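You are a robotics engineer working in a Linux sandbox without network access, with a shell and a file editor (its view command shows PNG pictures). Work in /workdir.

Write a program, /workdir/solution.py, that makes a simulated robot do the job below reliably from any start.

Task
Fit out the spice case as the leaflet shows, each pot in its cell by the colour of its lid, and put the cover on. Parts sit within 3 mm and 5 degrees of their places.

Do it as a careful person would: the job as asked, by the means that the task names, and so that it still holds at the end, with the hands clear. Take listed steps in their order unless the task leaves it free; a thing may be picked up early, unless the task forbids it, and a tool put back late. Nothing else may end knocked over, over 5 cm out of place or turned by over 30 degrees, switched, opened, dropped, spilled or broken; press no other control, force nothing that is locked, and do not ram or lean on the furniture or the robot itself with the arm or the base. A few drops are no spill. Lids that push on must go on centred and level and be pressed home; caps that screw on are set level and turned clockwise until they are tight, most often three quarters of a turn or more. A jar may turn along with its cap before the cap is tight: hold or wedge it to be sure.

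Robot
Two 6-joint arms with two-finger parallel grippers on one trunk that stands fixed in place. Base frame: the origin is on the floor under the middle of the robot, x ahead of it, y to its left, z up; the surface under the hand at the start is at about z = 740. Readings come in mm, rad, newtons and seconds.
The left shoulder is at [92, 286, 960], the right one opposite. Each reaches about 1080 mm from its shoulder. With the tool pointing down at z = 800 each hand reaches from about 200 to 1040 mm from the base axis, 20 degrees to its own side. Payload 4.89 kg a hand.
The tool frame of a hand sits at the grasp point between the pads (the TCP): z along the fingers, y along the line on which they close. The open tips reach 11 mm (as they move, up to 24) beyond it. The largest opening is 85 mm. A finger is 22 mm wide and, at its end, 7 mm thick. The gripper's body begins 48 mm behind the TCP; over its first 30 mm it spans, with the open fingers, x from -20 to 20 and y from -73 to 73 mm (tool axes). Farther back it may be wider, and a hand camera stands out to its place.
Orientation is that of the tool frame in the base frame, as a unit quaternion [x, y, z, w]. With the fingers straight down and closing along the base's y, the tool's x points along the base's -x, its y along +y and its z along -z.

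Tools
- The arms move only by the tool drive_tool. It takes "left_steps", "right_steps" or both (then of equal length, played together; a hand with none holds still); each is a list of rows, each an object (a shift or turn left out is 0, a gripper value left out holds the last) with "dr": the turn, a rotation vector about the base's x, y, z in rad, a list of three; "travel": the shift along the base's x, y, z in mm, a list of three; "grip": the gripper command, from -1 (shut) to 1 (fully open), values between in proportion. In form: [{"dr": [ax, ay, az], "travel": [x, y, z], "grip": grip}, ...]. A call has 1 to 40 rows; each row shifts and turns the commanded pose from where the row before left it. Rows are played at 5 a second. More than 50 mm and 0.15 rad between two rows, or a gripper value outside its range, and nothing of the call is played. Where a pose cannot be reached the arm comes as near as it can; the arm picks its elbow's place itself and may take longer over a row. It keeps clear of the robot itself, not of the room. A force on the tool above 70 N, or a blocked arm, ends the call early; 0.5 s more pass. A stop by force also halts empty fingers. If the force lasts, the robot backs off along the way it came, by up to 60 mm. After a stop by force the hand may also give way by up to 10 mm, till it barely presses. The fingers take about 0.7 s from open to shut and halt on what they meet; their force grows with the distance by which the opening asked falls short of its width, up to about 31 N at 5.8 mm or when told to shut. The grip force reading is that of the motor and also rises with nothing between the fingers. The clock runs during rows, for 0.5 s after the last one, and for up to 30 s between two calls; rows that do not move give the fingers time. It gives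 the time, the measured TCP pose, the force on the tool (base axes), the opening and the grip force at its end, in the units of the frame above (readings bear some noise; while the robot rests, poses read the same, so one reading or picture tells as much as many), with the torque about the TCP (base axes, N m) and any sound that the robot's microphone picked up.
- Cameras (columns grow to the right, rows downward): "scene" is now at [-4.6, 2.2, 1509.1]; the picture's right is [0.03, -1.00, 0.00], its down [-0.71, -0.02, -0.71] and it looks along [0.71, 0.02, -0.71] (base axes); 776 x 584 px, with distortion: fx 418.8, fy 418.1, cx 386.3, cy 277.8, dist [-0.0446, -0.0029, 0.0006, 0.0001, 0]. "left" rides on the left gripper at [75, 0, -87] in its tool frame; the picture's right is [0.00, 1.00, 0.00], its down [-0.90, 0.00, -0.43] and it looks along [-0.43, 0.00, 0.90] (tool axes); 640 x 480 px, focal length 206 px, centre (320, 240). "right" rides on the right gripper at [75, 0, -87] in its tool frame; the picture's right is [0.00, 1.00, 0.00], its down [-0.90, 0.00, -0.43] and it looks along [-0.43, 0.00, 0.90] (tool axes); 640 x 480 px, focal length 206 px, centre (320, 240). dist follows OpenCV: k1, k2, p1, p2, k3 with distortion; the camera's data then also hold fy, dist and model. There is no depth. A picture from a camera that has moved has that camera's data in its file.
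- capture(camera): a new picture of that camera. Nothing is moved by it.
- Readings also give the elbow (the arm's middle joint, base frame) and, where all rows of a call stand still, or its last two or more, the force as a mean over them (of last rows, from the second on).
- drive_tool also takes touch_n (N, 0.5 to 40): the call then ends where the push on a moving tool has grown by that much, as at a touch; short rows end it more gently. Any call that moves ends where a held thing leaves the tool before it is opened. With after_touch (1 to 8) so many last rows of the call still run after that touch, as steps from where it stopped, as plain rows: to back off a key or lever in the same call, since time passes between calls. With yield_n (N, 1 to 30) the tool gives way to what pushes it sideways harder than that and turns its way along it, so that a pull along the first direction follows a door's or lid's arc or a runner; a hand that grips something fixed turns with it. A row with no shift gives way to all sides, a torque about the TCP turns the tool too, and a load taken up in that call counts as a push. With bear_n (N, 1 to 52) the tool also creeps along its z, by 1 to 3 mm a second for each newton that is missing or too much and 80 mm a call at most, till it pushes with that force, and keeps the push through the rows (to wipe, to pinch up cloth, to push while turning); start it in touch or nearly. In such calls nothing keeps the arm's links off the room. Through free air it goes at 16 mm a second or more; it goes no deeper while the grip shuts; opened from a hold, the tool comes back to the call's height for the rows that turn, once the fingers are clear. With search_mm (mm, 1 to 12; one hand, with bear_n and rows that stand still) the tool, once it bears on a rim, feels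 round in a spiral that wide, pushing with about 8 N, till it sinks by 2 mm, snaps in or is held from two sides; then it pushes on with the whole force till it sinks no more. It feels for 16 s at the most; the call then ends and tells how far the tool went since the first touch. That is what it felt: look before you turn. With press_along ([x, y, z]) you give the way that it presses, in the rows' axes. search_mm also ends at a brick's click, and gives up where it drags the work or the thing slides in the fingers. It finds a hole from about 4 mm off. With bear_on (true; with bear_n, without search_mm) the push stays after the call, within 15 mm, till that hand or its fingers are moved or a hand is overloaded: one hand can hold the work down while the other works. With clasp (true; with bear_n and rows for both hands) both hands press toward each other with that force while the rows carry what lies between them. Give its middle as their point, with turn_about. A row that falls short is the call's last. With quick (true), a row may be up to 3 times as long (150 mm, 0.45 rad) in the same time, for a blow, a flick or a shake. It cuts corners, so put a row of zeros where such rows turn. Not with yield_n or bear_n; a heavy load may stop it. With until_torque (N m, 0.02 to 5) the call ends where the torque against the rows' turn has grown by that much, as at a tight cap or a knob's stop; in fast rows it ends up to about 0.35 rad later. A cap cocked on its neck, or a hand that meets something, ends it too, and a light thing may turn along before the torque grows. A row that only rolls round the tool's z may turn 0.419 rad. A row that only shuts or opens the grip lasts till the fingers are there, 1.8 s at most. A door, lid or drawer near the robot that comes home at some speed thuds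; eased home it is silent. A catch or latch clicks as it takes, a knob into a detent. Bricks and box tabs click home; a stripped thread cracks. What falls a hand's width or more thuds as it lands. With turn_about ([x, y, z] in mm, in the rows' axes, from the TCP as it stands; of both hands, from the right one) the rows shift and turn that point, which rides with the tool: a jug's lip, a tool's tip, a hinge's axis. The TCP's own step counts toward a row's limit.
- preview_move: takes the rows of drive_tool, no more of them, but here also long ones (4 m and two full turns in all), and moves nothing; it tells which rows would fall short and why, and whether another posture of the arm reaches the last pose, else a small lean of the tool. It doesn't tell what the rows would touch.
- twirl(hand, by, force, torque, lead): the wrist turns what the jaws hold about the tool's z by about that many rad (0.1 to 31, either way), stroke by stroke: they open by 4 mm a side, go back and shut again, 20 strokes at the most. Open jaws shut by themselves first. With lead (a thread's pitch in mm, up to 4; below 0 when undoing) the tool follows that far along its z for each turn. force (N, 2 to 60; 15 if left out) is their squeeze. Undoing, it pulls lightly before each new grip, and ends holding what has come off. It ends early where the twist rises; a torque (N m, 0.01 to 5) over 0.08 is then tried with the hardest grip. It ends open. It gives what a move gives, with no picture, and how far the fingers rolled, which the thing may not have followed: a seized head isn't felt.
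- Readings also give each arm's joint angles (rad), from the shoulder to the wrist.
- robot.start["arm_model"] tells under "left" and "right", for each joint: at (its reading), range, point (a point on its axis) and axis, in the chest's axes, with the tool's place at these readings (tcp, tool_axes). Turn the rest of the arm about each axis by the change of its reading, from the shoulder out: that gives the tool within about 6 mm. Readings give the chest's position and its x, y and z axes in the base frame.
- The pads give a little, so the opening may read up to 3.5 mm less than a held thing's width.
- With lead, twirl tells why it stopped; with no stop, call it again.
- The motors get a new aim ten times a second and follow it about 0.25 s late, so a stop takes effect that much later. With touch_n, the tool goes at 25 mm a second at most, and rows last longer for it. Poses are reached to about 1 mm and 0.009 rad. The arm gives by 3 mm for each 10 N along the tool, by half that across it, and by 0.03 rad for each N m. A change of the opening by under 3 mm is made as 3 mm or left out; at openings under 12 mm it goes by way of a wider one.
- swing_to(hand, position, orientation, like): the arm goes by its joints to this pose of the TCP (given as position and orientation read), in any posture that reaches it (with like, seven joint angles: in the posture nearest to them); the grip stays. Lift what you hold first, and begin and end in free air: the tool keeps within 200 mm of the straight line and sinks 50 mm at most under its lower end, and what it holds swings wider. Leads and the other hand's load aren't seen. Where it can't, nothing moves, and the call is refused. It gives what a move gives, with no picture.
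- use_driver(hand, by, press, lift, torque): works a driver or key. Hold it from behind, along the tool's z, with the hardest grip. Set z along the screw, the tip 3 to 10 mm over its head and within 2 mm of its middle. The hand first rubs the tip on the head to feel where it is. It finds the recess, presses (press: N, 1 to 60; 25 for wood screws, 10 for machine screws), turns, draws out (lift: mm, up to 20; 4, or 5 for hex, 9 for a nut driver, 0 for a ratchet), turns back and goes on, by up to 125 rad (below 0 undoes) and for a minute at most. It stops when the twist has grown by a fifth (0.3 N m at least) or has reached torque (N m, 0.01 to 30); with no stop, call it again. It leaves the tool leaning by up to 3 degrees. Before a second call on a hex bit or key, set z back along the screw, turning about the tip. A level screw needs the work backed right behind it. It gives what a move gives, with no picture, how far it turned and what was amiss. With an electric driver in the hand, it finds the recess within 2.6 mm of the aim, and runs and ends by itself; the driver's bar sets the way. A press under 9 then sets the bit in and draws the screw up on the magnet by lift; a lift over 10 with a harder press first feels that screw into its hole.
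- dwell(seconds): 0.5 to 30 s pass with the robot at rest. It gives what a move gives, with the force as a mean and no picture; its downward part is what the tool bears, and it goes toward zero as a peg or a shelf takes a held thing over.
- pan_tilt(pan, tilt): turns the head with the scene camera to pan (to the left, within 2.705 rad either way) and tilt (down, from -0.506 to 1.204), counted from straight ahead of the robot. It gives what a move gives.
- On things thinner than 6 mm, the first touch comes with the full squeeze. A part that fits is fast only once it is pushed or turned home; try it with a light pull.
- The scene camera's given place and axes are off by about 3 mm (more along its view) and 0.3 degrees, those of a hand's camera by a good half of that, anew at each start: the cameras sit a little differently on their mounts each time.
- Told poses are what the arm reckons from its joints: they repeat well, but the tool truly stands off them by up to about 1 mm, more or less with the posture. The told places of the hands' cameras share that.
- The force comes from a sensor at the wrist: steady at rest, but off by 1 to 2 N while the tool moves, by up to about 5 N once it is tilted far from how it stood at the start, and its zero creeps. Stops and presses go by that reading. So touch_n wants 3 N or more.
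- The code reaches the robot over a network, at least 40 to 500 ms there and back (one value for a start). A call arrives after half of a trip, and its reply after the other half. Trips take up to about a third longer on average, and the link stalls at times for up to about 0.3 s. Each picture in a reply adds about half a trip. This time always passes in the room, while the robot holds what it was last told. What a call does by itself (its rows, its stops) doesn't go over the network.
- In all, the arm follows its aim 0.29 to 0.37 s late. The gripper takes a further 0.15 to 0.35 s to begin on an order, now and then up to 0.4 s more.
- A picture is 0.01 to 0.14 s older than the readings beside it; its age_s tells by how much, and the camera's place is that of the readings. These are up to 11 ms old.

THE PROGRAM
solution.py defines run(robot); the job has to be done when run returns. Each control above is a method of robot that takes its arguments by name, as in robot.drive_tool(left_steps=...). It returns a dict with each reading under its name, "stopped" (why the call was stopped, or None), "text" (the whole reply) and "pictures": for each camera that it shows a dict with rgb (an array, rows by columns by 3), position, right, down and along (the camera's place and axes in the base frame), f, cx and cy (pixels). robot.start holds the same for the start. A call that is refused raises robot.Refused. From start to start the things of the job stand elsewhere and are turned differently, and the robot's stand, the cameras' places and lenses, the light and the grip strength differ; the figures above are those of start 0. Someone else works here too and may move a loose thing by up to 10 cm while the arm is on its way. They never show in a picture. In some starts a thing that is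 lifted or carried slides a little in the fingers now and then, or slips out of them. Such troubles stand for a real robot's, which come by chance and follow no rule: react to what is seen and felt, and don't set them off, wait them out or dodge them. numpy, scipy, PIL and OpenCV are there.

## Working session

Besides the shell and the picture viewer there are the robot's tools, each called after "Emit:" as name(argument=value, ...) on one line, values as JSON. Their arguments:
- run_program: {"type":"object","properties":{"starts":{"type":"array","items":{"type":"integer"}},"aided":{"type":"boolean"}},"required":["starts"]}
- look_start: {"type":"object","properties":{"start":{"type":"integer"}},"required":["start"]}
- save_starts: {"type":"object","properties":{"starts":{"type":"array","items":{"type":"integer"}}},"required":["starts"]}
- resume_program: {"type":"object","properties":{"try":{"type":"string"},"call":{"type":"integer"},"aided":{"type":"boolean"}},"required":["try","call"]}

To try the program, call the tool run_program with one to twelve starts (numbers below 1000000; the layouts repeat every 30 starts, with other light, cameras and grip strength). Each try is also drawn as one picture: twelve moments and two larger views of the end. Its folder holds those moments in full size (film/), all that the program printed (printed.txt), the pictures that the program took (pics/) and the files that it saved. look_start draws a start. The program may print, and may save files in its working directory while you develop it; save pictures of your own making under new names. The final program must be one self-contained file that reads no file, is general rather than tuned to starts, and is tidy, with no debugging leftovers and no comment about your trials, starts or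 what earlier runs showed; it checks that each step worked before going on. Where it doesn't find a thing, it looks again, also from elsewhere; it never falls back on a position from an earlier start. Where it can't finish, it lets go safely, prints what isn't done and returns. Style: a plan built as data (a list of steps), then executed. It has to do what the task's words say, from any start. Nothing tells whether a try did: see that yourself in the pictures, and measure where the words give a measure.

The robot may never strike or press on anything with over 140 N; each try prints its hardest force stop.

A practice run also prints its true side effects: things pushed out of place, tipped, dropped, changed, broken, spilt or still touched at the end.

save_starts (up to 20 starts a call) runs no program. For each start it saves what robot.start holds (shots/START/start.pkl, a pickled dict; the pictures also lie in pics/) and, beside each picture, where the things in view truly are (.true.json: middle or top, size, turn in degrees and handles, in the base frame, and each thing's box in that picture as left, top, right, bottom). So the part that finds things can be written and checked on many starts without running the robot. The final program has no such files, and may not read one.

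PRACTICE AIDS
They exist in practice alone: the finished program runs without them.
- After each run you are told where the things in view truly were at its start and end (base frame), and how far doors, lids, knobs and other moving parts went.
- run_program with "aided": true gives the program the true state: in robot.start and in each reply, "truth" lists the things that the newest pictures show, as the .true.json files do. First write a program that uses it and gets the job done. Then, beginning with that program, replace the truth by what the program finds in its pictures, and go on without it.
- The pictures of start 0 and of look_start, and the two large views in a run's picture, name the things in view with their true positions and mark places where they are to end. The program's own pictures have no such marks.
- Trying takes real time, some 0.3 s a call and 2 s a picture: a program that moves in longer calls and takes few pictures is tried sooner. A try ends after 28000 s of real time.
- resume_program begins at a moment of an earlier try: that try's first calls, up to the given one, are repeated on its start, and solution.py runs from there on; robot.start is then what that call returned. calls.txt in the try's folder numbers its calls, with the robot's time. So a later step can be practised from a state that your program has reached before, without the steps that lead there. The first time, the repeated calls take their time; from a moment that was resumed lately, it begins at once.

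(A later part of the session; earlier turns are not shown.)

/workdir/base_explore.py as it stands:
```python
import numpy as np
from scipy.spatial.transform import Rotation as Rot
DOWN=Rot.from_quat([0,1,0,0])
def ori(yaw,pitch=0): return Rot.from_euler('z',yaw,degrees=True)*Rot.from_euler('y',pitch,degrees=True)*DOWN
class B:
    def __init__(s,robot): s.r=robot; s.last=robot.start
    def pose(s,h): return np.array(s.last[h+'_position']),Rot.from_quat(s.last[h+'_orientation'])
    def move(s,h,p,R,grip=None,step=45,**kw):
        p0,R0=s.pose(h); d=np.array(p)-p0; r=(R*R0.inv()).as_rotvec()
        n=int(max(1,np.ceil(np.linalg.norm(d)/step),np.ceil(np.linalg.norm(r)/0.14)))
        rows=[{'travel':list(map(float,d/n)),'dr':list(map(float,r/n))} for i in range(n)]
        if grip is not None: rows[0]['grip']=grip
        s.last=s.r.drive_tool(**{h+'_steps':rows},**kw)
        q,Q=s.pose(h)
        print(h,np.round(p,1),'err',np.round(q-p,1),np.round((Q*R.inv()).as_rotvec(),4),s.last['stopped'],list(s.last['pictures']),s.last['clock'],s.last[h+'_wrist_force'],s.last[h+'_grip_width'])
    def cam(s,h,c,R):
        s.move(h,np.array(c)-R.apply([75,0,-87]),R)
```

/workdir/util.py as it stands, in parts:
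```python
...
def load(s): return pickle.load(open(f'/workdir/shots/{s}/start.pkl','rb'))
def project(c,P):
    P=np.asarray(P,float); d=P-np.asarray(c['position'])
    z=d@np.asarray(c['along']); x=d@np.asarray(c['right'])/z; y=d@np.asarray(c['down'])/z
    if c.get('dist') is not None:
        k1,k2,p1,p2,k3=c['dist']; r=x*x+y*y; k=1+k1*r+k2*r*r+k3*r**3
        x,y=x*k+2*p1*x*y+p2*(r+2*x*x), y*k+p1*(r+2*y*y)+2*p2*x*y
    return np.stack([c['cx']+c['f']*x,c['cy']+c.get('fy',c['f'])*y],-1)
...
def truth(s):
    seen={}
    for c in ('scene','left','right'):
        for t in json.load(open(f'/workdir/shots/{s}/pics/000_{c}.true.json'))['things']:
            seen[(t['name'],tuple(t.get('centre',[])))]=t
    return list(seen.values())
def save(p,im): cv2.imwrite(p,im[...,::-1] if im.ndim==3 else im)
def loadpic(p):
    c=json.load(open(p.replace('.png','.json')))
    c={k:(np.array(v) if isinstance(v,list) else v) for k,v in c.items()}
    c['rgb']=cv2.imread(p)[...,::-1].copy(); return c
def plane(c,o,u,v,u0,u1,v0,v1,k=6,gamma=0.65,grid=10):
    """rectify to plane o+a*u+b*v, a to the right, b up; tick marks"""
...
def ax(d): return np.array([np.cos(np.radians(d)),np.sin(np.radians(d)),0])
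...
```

View /tmp/a.png

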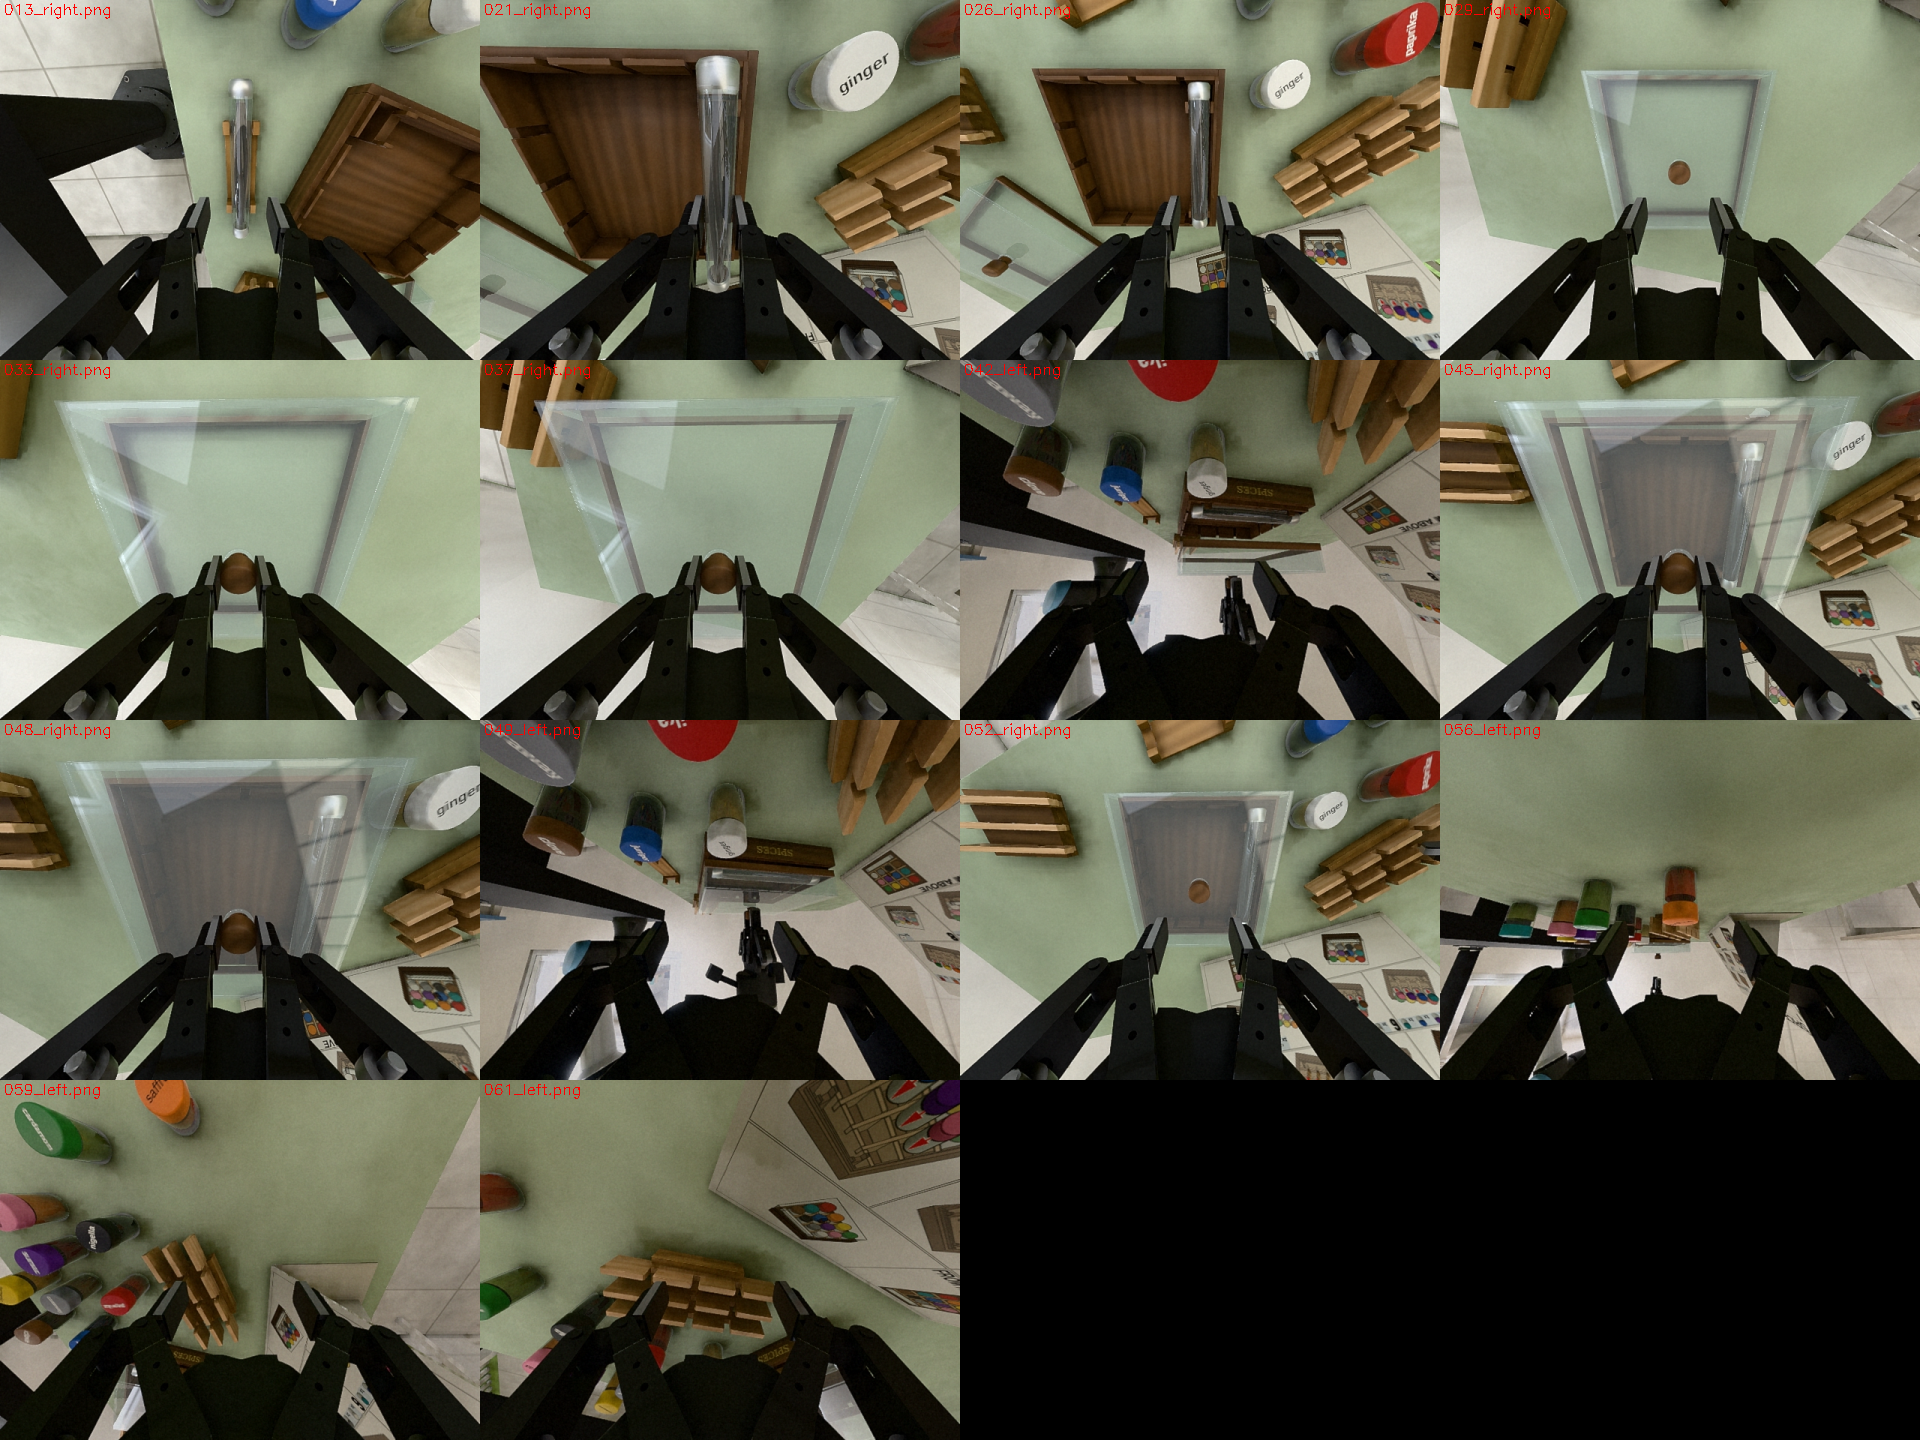

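```bash
cd /workdir; cat > stats.py <<'E'
from util import *
np.set_printoptions(precision=2,suppress=True,linewidth=200)
acc={}
def table(im):
    p=im[::4,::4].reshape(-1,3).astype(float)+1
    g=1-(p[:,0]+p[:,2])/2/p[:,1]
    k=(g>0.08)&(g<0.24)&(p[:,1]>70)
    return np.median(p[k],0)
for s in range(20):
    d=load(s); T=truth(s); out=[]
    for cn,c in d['pictures'].items():
        im=c['rgb']; tb=table(im); out.append((tb.astype(int).tolist(),round(1-(tb[0]+tb[2])/2/tb[1],2).item()))
        for t in T:
            P=np.array(t['centre']); a=np.linspace(0,6.28,30)
            if 'pot' in t['name']: pts=P+np.c_[14*np.cos(a),14*np.sin(a),0*a+33]
            elif 'divider' in t['name']: pts=P+np.linspace(-70,70,30)[:,None]*ax(t['yaw'])+[0,0,18]
            else: pts=P+np.c_[40*np.cos(a),40*np.sin(a),0*a-18]
            uv=project(c,pts).round().astype(int)
            if uv.min()<0 or uv[:,0].max()>=im.shape[1] or uv[:,1].max()>(260 if cn!='scene' else 580): continue
            col=np.median(im[uv[:,1],uv[:,0]],0)/tb
            if col.max()<0.25: continue
            acc.setdefault((t['name'],cn=='scene'),[]).append(col)
    c=np.array(T[0]['centre']); y=T[0]['yaw']
    cells=[c+ax(y)*a+ax(y+90)*b for b in (74,21,-32) for a in (-79.5,-26.5,26.5,79.5)]
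    D=lambda p,sg:int(np.hypot(p[0]-60,p[1]-420*sg))
    print(s,out[0],out[1],'Lslots',[D(c+ax(y+90)*b,1) for b in (47.5,-5.5,-58.5)],'Rrack',[D(t['centre'],-1) for t in T[1:4]],'Lrack',D(T[3]['centre'],1),'cellsL',sum(D(p,1)<900 for p in cells),'R',sum(D(p,-1)<900 for p in cells),'worst',max(min(D(p,1),D(p,-1)) for p in cells),'pot',max(D(t['centre'],1) for t in T[7:]),T[4]['yaw'])
for k in sorted(acc): a=np.array(acc[k]); print(k,len(a),np.median(a,0),np.percentile(a,5,0),np.percentile(a,95,0))
E
python3 stats.py
```

```text
0 ([104, 118, 94], 0.16) ([121, 134, 107], 0.15) Lslots [845, 822, 803] Rrack [1079, 1100, 1121] Lrack 864 cellsL 10 R 10 worst 904 pot 744 -92.0
1 ([131, 151, 127], 0.15) ([168, 181, 147], 0.13) Lslots [875, 838, 803] Rrack [895, 922, 949] Lrack 816 cellsL 9 R 12 worst 768 pot 691 -87.0
2 ([121, 134, 109], 0.14) ([160, 173, 142], 0.13) Lslots [783, 763, 746] Rrack [883, 912, 941] Lrack 729 cellsL 12 R 12 worst 740 pot 672 -112.0
3 ([122, 143, 115], 0.17) ([169, 180, 142], 0.14) Lslots [953, 906, 860] Rrack [982, 1004, 1025] Lrack 900 cellsL 4 R 12 worst 876 pot 883 -93.0
4 ([107, 112, 86], 0.14) ([127, 133, 102], 0.14) Lslots [908, 944, 982] Rrack [932, 961, 990] Lrack 889 cellsL 3 R 12 worst 842 pot 775 -100.0
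5 ([103, 120, 101], 0.15) ([106, 127, 108], 0.16) Lslots [910, 954, 998] Rrack [1058, 1084, 1111] Lrack 958 cellsL 3 R 9 worst 928 pot 819 -88.0
6 ([109, 116, 92], 0.13) ([114, 123, 99], 0.13) Lslots [917, 871, 825] Rrack [1053, 1077, 1101] Lrack 885 cellsL 6 R 7 worst 928 pot 749 -94.0
7 ([131, 143, 118], 0.13) ([148, 159, 131], 0.12) Lslots [900, 856, 814] Rrack [984, 1009, 1034] Lrack 832 cellsL 8 R 12 worst 883 pot 792 -80.0
8 ([152, 160, 130], 0.12) ([157, 161, 129], 0.11) Lslots [939, 981, 1025] Rrack [1003, 1034, 1066] Lrack 946 cellsL 1 R 12 worst 855 pot 832 -108.0
9 ([140, 144, 114], 0.12) ([150, 155, 123], 0.12) Lslots [869, 830, 792] Rrack [936, 956, 979] Lrack 817 cellsL 9 R 12 worst 841 pot 804 -93.0
10 ([129, 139, 113], 0.13) ([151, 159, 131], 0.11) Lslots [893, 866, 841] Rrack [961, 975, 988] Lrack 824 cellsL 7 R 12 worst 800 pot 779 -106.0
11 ([134, 149, 116], 0.16) ([168, 177, 137], 0.14) Lslots [795, 837, 881] Rrack [1011, 1041, 1070] Lrack 807 cellsL 11 R 11 worst 853 pot 646 -99.0
12 ([129, 142, 113], 0.15) ([136, 137, 101], 0.14) Lslots [822, 859, 897] Rrack [855, 878, 902] Lrack 727 cellsL 10 R 12 worst 756 pot 628 -89.0
13 ([142, 143, 113], 0.11) ([133, 148, 118], 0.15) Lslots [865, 824, 785] Rrack [882, 910, 938] Lrack 792 cellsL 10 R 12 worst 748 pot 705 -86.0
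14 ([118, 132, 115], 0.12) ([128, 156, 140], 0.14) Lslots [932, 888, 845] Rrack [1094, 1121, 1148] Lrack 924 cellsL 5 R 10 worst 915 pot 802 -108.0
15 ([97, 112, 90], 0.17) ([133, 138, 104], 0.14) Lslots [836, 795, 756] Rrack [986, 1001, 1019] Lrack 750 cellsL 11 R 12 worst 837 pot 819 -97.0
16 ([116, 136, 118], 0.14) ([179, 191, 158], 0.12) Lslots [821, 870, 920] Rrack [1078, 1100, 1122] Lrack 879 cellsL 10 R 8 worst 900 pot 757 -68.0
17 ([129, 136, 109], 0.12) ([125, 133, 107], 0.13) Lslots [991, 947, 904] Rrack [950, 969, 989] Lrack 912 cellsL 1 R 12 worst 893 pot 766 -127.0
18 ([113, 117, 89], 0.14) ([144, 150, 116], 0.13) Lslots [861, 811, 762] Rrack [1000, 1026, 1053] Lrack 828 cellsL 11 R 12 worst 847 pot 708 -104.0
19 ([135, 144, 114], 0.14) ([165, 170, 133], 0.12) Lslots [950, 905, 860] Rrack [946, 971, 996] Lrack 854 cellsL 4 R 12 worst 873 pot 691 -75.0
('cardamom pot', False) 19 [0.5  0.8  0.55] [0.32 0.74 0.37] [0.62 0.86 0.71]
('cardamom pot', True) 20 [0.42 0.78 0.47] [0.36 0.7  0.38] [0.56 0.84 0.61]
('clove pot', False) 29 [0.73 0.47 0.34] [0.68 0.42 0.23] [0.85 0.59 0.52]
('clove pot', True) 20 [0.74 0.45 0.32] [0.7 0.4 0.2] [0.86 0.58 0.52]
('fennel pot', False) 21 [0.42 0.82 0.99] [0.18 0.74 0.9 ] [0.56 0.9  1.07]
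('fennel pot', True) 20 [0.33 0.81 0.95] [0.28 0.71 0.85] [0.61 0.88 1.01]
('juniper pot', False) 28 [0.26 0.52 1.15] [0.16 0.47 1.06] [0.37 0.59 1.23]
('juniper pot', True) 20 [0.34 0.54 1.11] [0.23 0.46 1.02] [0.59 0.69 1.18]
('long divider', False) 5 [1.09 0.83 0.72] [0.66 0.47 0.29] [1.28 0.99 0.88]
('long divider', True) 60 [0.87 0.61 0.42] [0.5  0.3  0.05] [1.34 1.04 0.98]
('mace pot', False) 13 [1.41 0.85 1.17] [1.32 0.81 1.1 ] [1.48 0.89 1.21]
('mace pot', True) 20 [1.51 0.88 1.19] [1.35 0.81 1.1 ] [1.62 1.   1.27]
('paprika pot', False) 12 [1.1  0.29 0.21] [1.05 0.19 0.14] [1.18 0.65 0.62]
('paprika pot', True) 19 [1.15 0.37 0.35] [1.07 0.26 0.19] [1.36 0.56 0.58]
('saffron pot', False) 5 [1.42 0.75 0.36] [1.3  0.72 0.31] [1.45 0.77 0.44]
('saffron pot', True) 19 [1.48 0.77 0.37] [1.3  0.6  0.18] [1.62 0.83 0.48]
('short divider', False) 58 [1.32 1.01 0.89] [1.2  0.9  0.78] [1.48 1.12 1.04]
('short divider', True) 60 [1.26 0.92 0.79] [0.57 0.34 0.1 ] [1.49 1.06 0.97]
('spice case', False) 16 [0.61 0.4  0.29] [0.57 0.36 0.21] [0.75 0.55 0.53]
('spice case', True) 20 [0.58 0.34 0.16] [0.53 0.29 0.1 ] [0.67 0.39 0.25]
('sumac pot', False) 18 [0.63 0.38 0.97] [0.55 0.26 0.87] [0.79 0.59 1.11]
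('sumac pot', True) 20 [0.7  0.43 1.  ] [0.57 0.32 0.85] [0.9  0.64 1.1 ]
('turmeric pot', False) 26 [1.43 1.14 0.33] [1.3  1.07 0.19] [1.52 1.19 0.57]
('turmeric pot', True) 20 [1.52 1.17 0.31] [1.41 1.05 0.2 ] [1.62 1.23 0.58]
```

```bash
cd /workdir; cat base_explore.py > solution.py; cat >> solution.py <<'E'
def run(robot):
    b=B(robot); h='left'
    P,R=b.pose(h); st={'p':P,'R':R}
    def go(p,R,step=45,tag='',hold=0,**kw):
        d=np.array(p)-st['p']; r=(R*st['R'].inv()).as_rotvec()
        n=int(max(1,np.ceil(np.linalg.norm(d)/step),np.ceil(np.linalg.norm(r)/0.14)))
        b.last=robot.drive_tool(left_steps=[{'travel':list(map(float,d/n)),'dr':list(map(float,r/n))}]*n+[{}]*hold,**kw)
        st['p']=np.array(p,float); st['R']=R
        q,Q=b.pose(h)
        print(tag,np.round(q-p,1),np.round((Q*R.inv()).as_rotvec()*1000).astype(int),b.last['stopped'] or '',end=' | ')
    rng=np.random.default_rng(0)
    for i in range(10):
        c=np.array([700,-100,900])+rng.uniform(-40,40,3)*[1,1,0]; y=rng.uniform(-90,30)
        go(c+[0,0,30],ori(y),tag='far')
        go(c,ori(y),step=15,tag='hover',hold=2)
        c[:2]+=rng.normal(0,0.7,2); y+=rng.normal(0,0.2)
        go(c-[0,0,8],ori(y),step=3,tag='near')
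        go(c-[0,0,12],ori(y),step=2,tag='in',touch_n=4)
        go(c-[0,0,24],ori(y),step=2,tag='in2',touch_n=4)
        print()
    for r in (890,900,910,915,920,925,930,900):
        c=np.array([60+r*np.cos(-0.75),420+r*np.sin(-0.75),850])
        go(c,ori(-90),tag=str(r)); go(c-[0,0,6],ori(-90),step=2,touch_n=4); print(b.last['left_joint angles'],b.last['clock'],b.last['text'].split('head pan')[1][25:])
    for r in (950,960,970,980,990,1000,1010):
        c=np.array([60+r*np.cos(-0.75),420+r*np.sin(-0.75),860])
        go(c,ori(-43,-20),tag=str(r)); print(b.last['left_joint angles'],b.last['clock'],b.last['text'].split('head pan')[1][25:])
E
```

```text
(no output)
```

Emit:
run_program(starts=[8], aided=true)

```text
start 8: the program ran to its end; ended at 116 s after 73 calls; force stops 0; side effects: none; picture: runs/006_start8/film.png
truly, at the start (base frame, mm): spice case middle [823.0, -191.0, 766.0], turned 87.0 degrees; long divider middle [905.0, 121.0, 776.0], turned -69.0 degrees; long divider middle [935.0, 132.0, 776.0], turned -69.0 degrees; long divider middle [965.0, 144.0, 776.0], turned -69.0 degrees; short divider middle [641.0, -396.0, 776.0], turned -108.0 degrees; short divider middle [671.0, -406.0, 776.0], turned -108.0 degrees; short divider middle [702.0, -416.0, 776.0], turned -108.0 degrees; paprika pot middle [800.0, 169.0, 773.0], turned -139.0 degrees; saffron pot middle [824.0, 366.0, 773.0], turned -167.0 degrees; turmeric pot middle [616.0, 129.0, 773.0], turned -107.0 degrees; cardamom pot middle [625.0, 295.0, 773.0], turned 94.0 degrees; fennel pot middle [629.0, 196.0, 773.0], turned -92.0 degrees; juniper pot middle [788.0, 16.0, 773.0], turned 156.0 degrees; sumac pot middle [804.0, 298.0, 773.0], turned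 168.0 degrees; mace pot middle [749.0, 410.0, 773.0], turned -86.0 degrees; clove pot middle [693.0, 91.0, 773.0], turned -176.0 degrees
truly, at the end (base frame, mm): spice case middle [823.0, -191.0, 766.0], turned 87.0 degrees; long divider middle [905.0, 121.0, 776.0], turned -69.0 degrees; long divider middle [935.0, 132.0, 776.0], turned -69.0 degrees; long divider middle [965.0, 144.0, 776.0], turned -69.0 degrees; short divider middle [641.0, -396.0, 776.0], turned -108.0 degrees; short divider middle [671.0, -406.0, 776.0], turned -108.0 degrees; short divider middle [702.0, -416.0, 776.0], turned -108.0 degrees; paprika pot middle [800.0, 169.0, 773.0], turned -139.0 degrees; saffron pot middle [824.0, 366.0, 773.0], turned -167.0 degrees; turmeric pot middle [616.0, 129.0, 773.0], turned -107.0 degrees; cardamom pot middle [625.0, 295.0, 773.0], turned 94.0 degrees; fennel pot middle [629.0, 196.0, 773.0], turned -92.0 degrees; juniper pot middle [788.0, 16.0, 773.0], turned 156.0 degrees; sumac pot middle [804.0, 298.0, 773.0], turned 168.0 degrees; mace pot middle [749.0, 410.0, 773.0], turned -86.0 degrees; clove pot middle [693.0, 91.0, 773.0], turned -176.0 degrees
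-0.1  0.6 -0.3] [-1 -4 -5]  | hover [ 0.2  0.6 -0.5] [ 0 -2  3]  | near [ 0.1  0.6 -0.6] [ 1 -4 -2]  | in [-0.1  0.6 -0.1] [ 1 -4 -2]  | in2 [-0.2  0.4 -0.3] [ 1 -4 -2]  | 
far [-0.7  0.5 -0.1] [ 1 -4  1]  | hover [-0.3  0.3 -0.2] [ 1 -4  1]  | near [-0.3 -0.  -0.2] [ 1 -4 -5]  | in [-0.4 -0.2 -1.1] [ 1 -4 -5]  | in2 [-0.1 -0.2 -0.5] [ 1 -4 -5]  | 
far [-0.5 -0.1 -0.7] [ 1 -4  2]  | hover [-0.6 -0.1 -0.3] [ 1 -4  2]  | near [-0.4 -0.2 -0.7] [ 1 -4  1]  | in [-0.4 -0.1 -0.4] [ 1 -4  1]  | in2 [ 0.  -0.3 -0.6] [ 1 -4  1]  | 
far [-0.1  0.2 -0.3] [-4  1  1]  | hover [-0.1 -0.3 -0.2] [-3  0  1]  | near [-0.  -0.4 -0.1] [-4  1 -5]  | in [-0.1 -0.2  0.4] [-4  1 -5]  | in2 [-0.2 -0.2  0.3] [-4  1 -5]  | 
far [-0.3 -0.2  0. ] [-4 -2 -2]  | hover [-0.2 -0.2  0.1] [-4 -2 -2]  | near [-0.3 -0.5 -0.3] [-3 -1 -6]  | in [-0.4 -0.6 -0.3] [-3 -1 -4]  | in2 [-0.4 -0.3 -0.3] [-3 -1 -4]  | 
890 [-0.3 -0.4 -0.9] [ 0  3 -1]  |  [-0.7 -0.6  0. ] [-1  1  0]  | [0.599, 1.164, 0.0, 0.517, 1.679, 1.567, -0.972] 88.9 
900 [-0.5 -0.6 -0.2] [-1  1  0]  |  [-0.3 -0.7 -0.1] [-1  1  0]  | [0.6, 1.218, 0.0, 0.405, 1.623, 1.567, -0.97] 91.4 
910 [-0.4 -0.4 -0.8] [-1  1  0]  |  [-0.3 -0.2 -0.4] [-1  1  0]  | [0.602, 1.288, 0.0, 0.265, 1.552, 1.567, -0.969] 93.9 
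915 [-0.1 -0.4 -0.2] [-1  1  0]  |  [-0.6 -0.7 -0.6] [-1  1  0]  | [0.604, 1.347, 0.0, 0.145, 1.491, 1.567, -0.969] 96.5 
920 [-2.   1.4 -0.6] [-4 -7  0]  |  [-1.9  0.5 -0.4] [-1 -7  0]  | [0.604, 1.381, 0.0, 0.075, 1.463, 1.573, -0.967] 99.2 
925 [-5.5  3.9 -6.4] [-1 -7  0]  |  [-5.6  4.1 -6.5] [-1 -7  0]  | [0.604, 1.361, 0.0, 0.131, 1.499, 1.573, -0.967] 101.8 
930 [-8.5  6.4 -9.7] [-4 -7  0]  |  [ -8.3   6.5 -10. ] [-1 -4  0]  | [0.606, 1.393, 0.0, 0.075, 1.473, 1.573, -0.965] 104.5 
900 [-8.   6.4 -9.2] [-4 -7  0]  |  [-7.9  6.6 -9.4] [-1 -7  0]  | [0.6, 1.161, 0.0, 0.548, 1.716, 1.573, -0.97] 107.1 
950 [-8.1  6.6 -9.5] [ 0 -3  0]  | [0.595, 1.087, 0.0, 0.777, 2.213, 1.52, -0.148] 109.3 
960 [ -8.7   6.7 -10. ] [ 0 -3 -2]  | [0.597, 1.121, 0.0, 0.712, 2.182, 1.522, -0.148] 110.4 
970 [ -8.4   6.6 -10.1] [ 0 -3 -2]  | [0.599, 1.159, 0.0, 0.635, 2.142, 1.522, -0.147] 111.4 
980 [-8.5  6.  -9.4] [ 2 -4 -1]  | [0.6, 1.201, 0.0, 0.548, 2.098, 1.522, -0.145] 112.5 
990 [-8.5  6.5 -9.7] [ 0 -3 -2]  | [0.602, 1.25, 0.0, 0.45, 2.049, 1.522, -0.143] 113.6 
1000 [-8.1  6.7 -9.6] [ 0 -3 -2]  | [0.604, 1.312, 0.0, 0.321, 1.981, 1.524, -0.141] 114.6 
1010 [-8.6  6.7 -9.5] [ 0 -3 -2]  | [0.606, 1.426, 0.0, 0.089, 1.862, 1.524, -0.14] 115.7
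```

```bash
cd /workdir; d=$(ls -d runs/* | tail -1); head -16 $d/printed.txt | tr -s ' '
```

```text
far [ 0. 0.6 -0.5] [-1 -1 -1] | hover [ 0.1 0.7 -0.3] [ 0 -3 -1] | near [0.5 0.4 0.3] [ 0 -3 -5] | in [0.5 0.7 0. ] [ 0 0 -5] | in2 [0.7 0.6 0.4] [ 0 0 -5] | 
far [-0.6 0.4 0. ] [ 2 -4 4] | hover [-0.8 0.3 0.5] [ 2 -4 2] | near [-0.3 0.9 0. ] [ 2 -4 3] | in [-0.3 0.9 0.1] [ 2 -4 3] | in2 [-0.3 0.5 0.2] [ 2 -4 3] | 
far [-0.8 0.1 0.2] [2 0 1] | hover [-0.4 0. -0.4] [2 0 4] | near [-0.5 0.5 -0.2] [2 0 4] | in [-0.5 0.3 0.2] [2 0 4] | in2 [-0.4 0.2 -0.3] [2 0 4] | 
far [-0.3 -0. -0.7] [-3 -6 -1] | hover [-0.5 -0. -0.1] [-1 -4 -3] | near [-0.5 0.5 0.1] [-1 -4 0] | in [-0.4 0.5 0.2] [-1 -4 2] | in2 [-0.5 0.6 -0.2] [-1 -4 2] | 
far [-0.1 0.1 -0.4] [-2 1 3] | hover [-0.3 0.2 0.1] [-1 -2 5] | near [-0.1 -0.3 -0.2] [-1 -2 4] | in [-0. -0.4 -0.5] [-1 -2 4] | in2 [-0. -0.2 -0.8] [-1 -2 4] | 
far [-0.1 0.6 -0.3] [-1 -4 -5] | hover [ 0.2 0.6 -0.5] [ 0 -2 3] | near [ 0.1 0.6 -0.6] [ 1 -4 -2] | in [-0.1 0.6 -0.1] [ 1 -4 -2] | in2 [-0.2 0.4 -0.3] [ 1 -4 -2] | 
far [-0.7 0.5 -0.1] [ 1 -4 1] | hover [-0.3 0.3 -0.2] [ 1 -4 1] | near [-0.3 -0. -0.2] [ 1 -4 -5] | in [-0.4 -0.2 -1.1] [ 1 -4 -5] | in2 [-0.1 -0.2 -0.5] [ 1 -4 -5] | 
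far [-0.5 -0.1 -0.7] [ 1 -4 2] | hover [-0.6 -0.1 -0.3] [ 1 -4 2] | near [-0.4 -0.2 -0.7] [ 1 -4 1] | in [-0.4 -0.1 -0.4] [ 1 -4 1] | in2 [ 0. -0.3 -0.6] [ 1 -4 1] | 
far [-0.1 0.2 -0.3] [-4 1 1] | hover [-0.1 -0.3 -0.2] [-3 0 1] | near [-0. -0.4 -0.1] [-4 1 -5] | in [-0.1 -0.2 0.4] [-4 1 -5] | in2 [-0.2 -0.2 0.3] [-4 1 -5] | 
far [-0.3 -0.2 0. ] [-4 -2 -2] | hover [-0.2 -0.2 0.1] [-4 -2 -2] | near [-0.3 -0.5 -0.3] [-3 -1 -6] | in [-0.4 -0.6 -0.3] [-3 -1 -4] | in2 [-0.4 -0.3 -0.3] [-3 -1 -4] | 
890 [-0.3 -0.4 -0.9] [ 0 3 -1] | [-0.7 -0.6 0. ] [-1 1 0] | [0.599, 1.164, 0.0, 0.517, 1.679, 1.567, -0.972] 88.9 
900 [-0.5 -0.6 -0.2] [-1 1 0] | [-0.3 -0.7 -0.1] [-1 1 0] | [0.6, 1.218, 0.0, 0.405, 1.623, 1.567, -0.97] 91.4 
910 [-0.4 -0.4 -0.8] [-1 1 0] | [-0.3 -0.2 -0.4] [-1 1 0] | [0.602, 1.288, 0.0, 0.265, 1.552, 1.567, -0.969] 93.9 
915 [-0.1 -0.4 -0.2] [-1 1 0] | [-0.6 -0.7 -0.6] [-1 1 0] | [0.604, 1.347, 0.0, 0.145, 1.491, 1.567, -0.969] 96.5 
920 [-2. 1.4 -0.6] [-4 -7 0] | [-1.9 0.5 -0.4] [-1 -7 0] | [0.604, 1.381, 0.0, 0.075, 1.463, 1.573, -0.967] 99.2 
925 [-5.5 3.9 -6.4] [-1 -7 0] | [-5.6 4.1 -6.5] [-1 -7 0] | [0.604, 1.361, 0.0, 0.131, 1.499, 1.573, -0.967] 101.8 
```

```bash
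cd /workdir; python3 -c "
from util import *
L=lambda r,n:loadpic(f'runs/{r}/pics/'+n+'.png')
A='002_start1';Bq='003_start1';C='005_start2'
def crop(c,x0,y0,w,h,k): return cv2.resize(c['rgb'][y0:y0+h,x0:x0+w],None,fx=k,fy=k,interpolation=cv2.INTER_CUBIC)
r1=np.hstack([plane(L(A,'038_left'),[469,120,740],ax(-90),Z,-35,35,-15,85,6),crop(L(Bq,'106_left'),260,210,120,120,5),crop(L(C,'045_right'),380,40,190,150,4)])
r2=np.hstack([plane(L(C,'033_right'),[704,-415,740],ax(107),ax(197),70,140,30,130,6),plane(L(A,'022_right'),[707,-428,740],ax(-85),Z,-50,50,0,100,6),crop(L(C,'037_right'),380,40,190,150,4)])
save('/tmp/a.png',np.vstack([r1,r2]))
"
```

```text
(no output)
```

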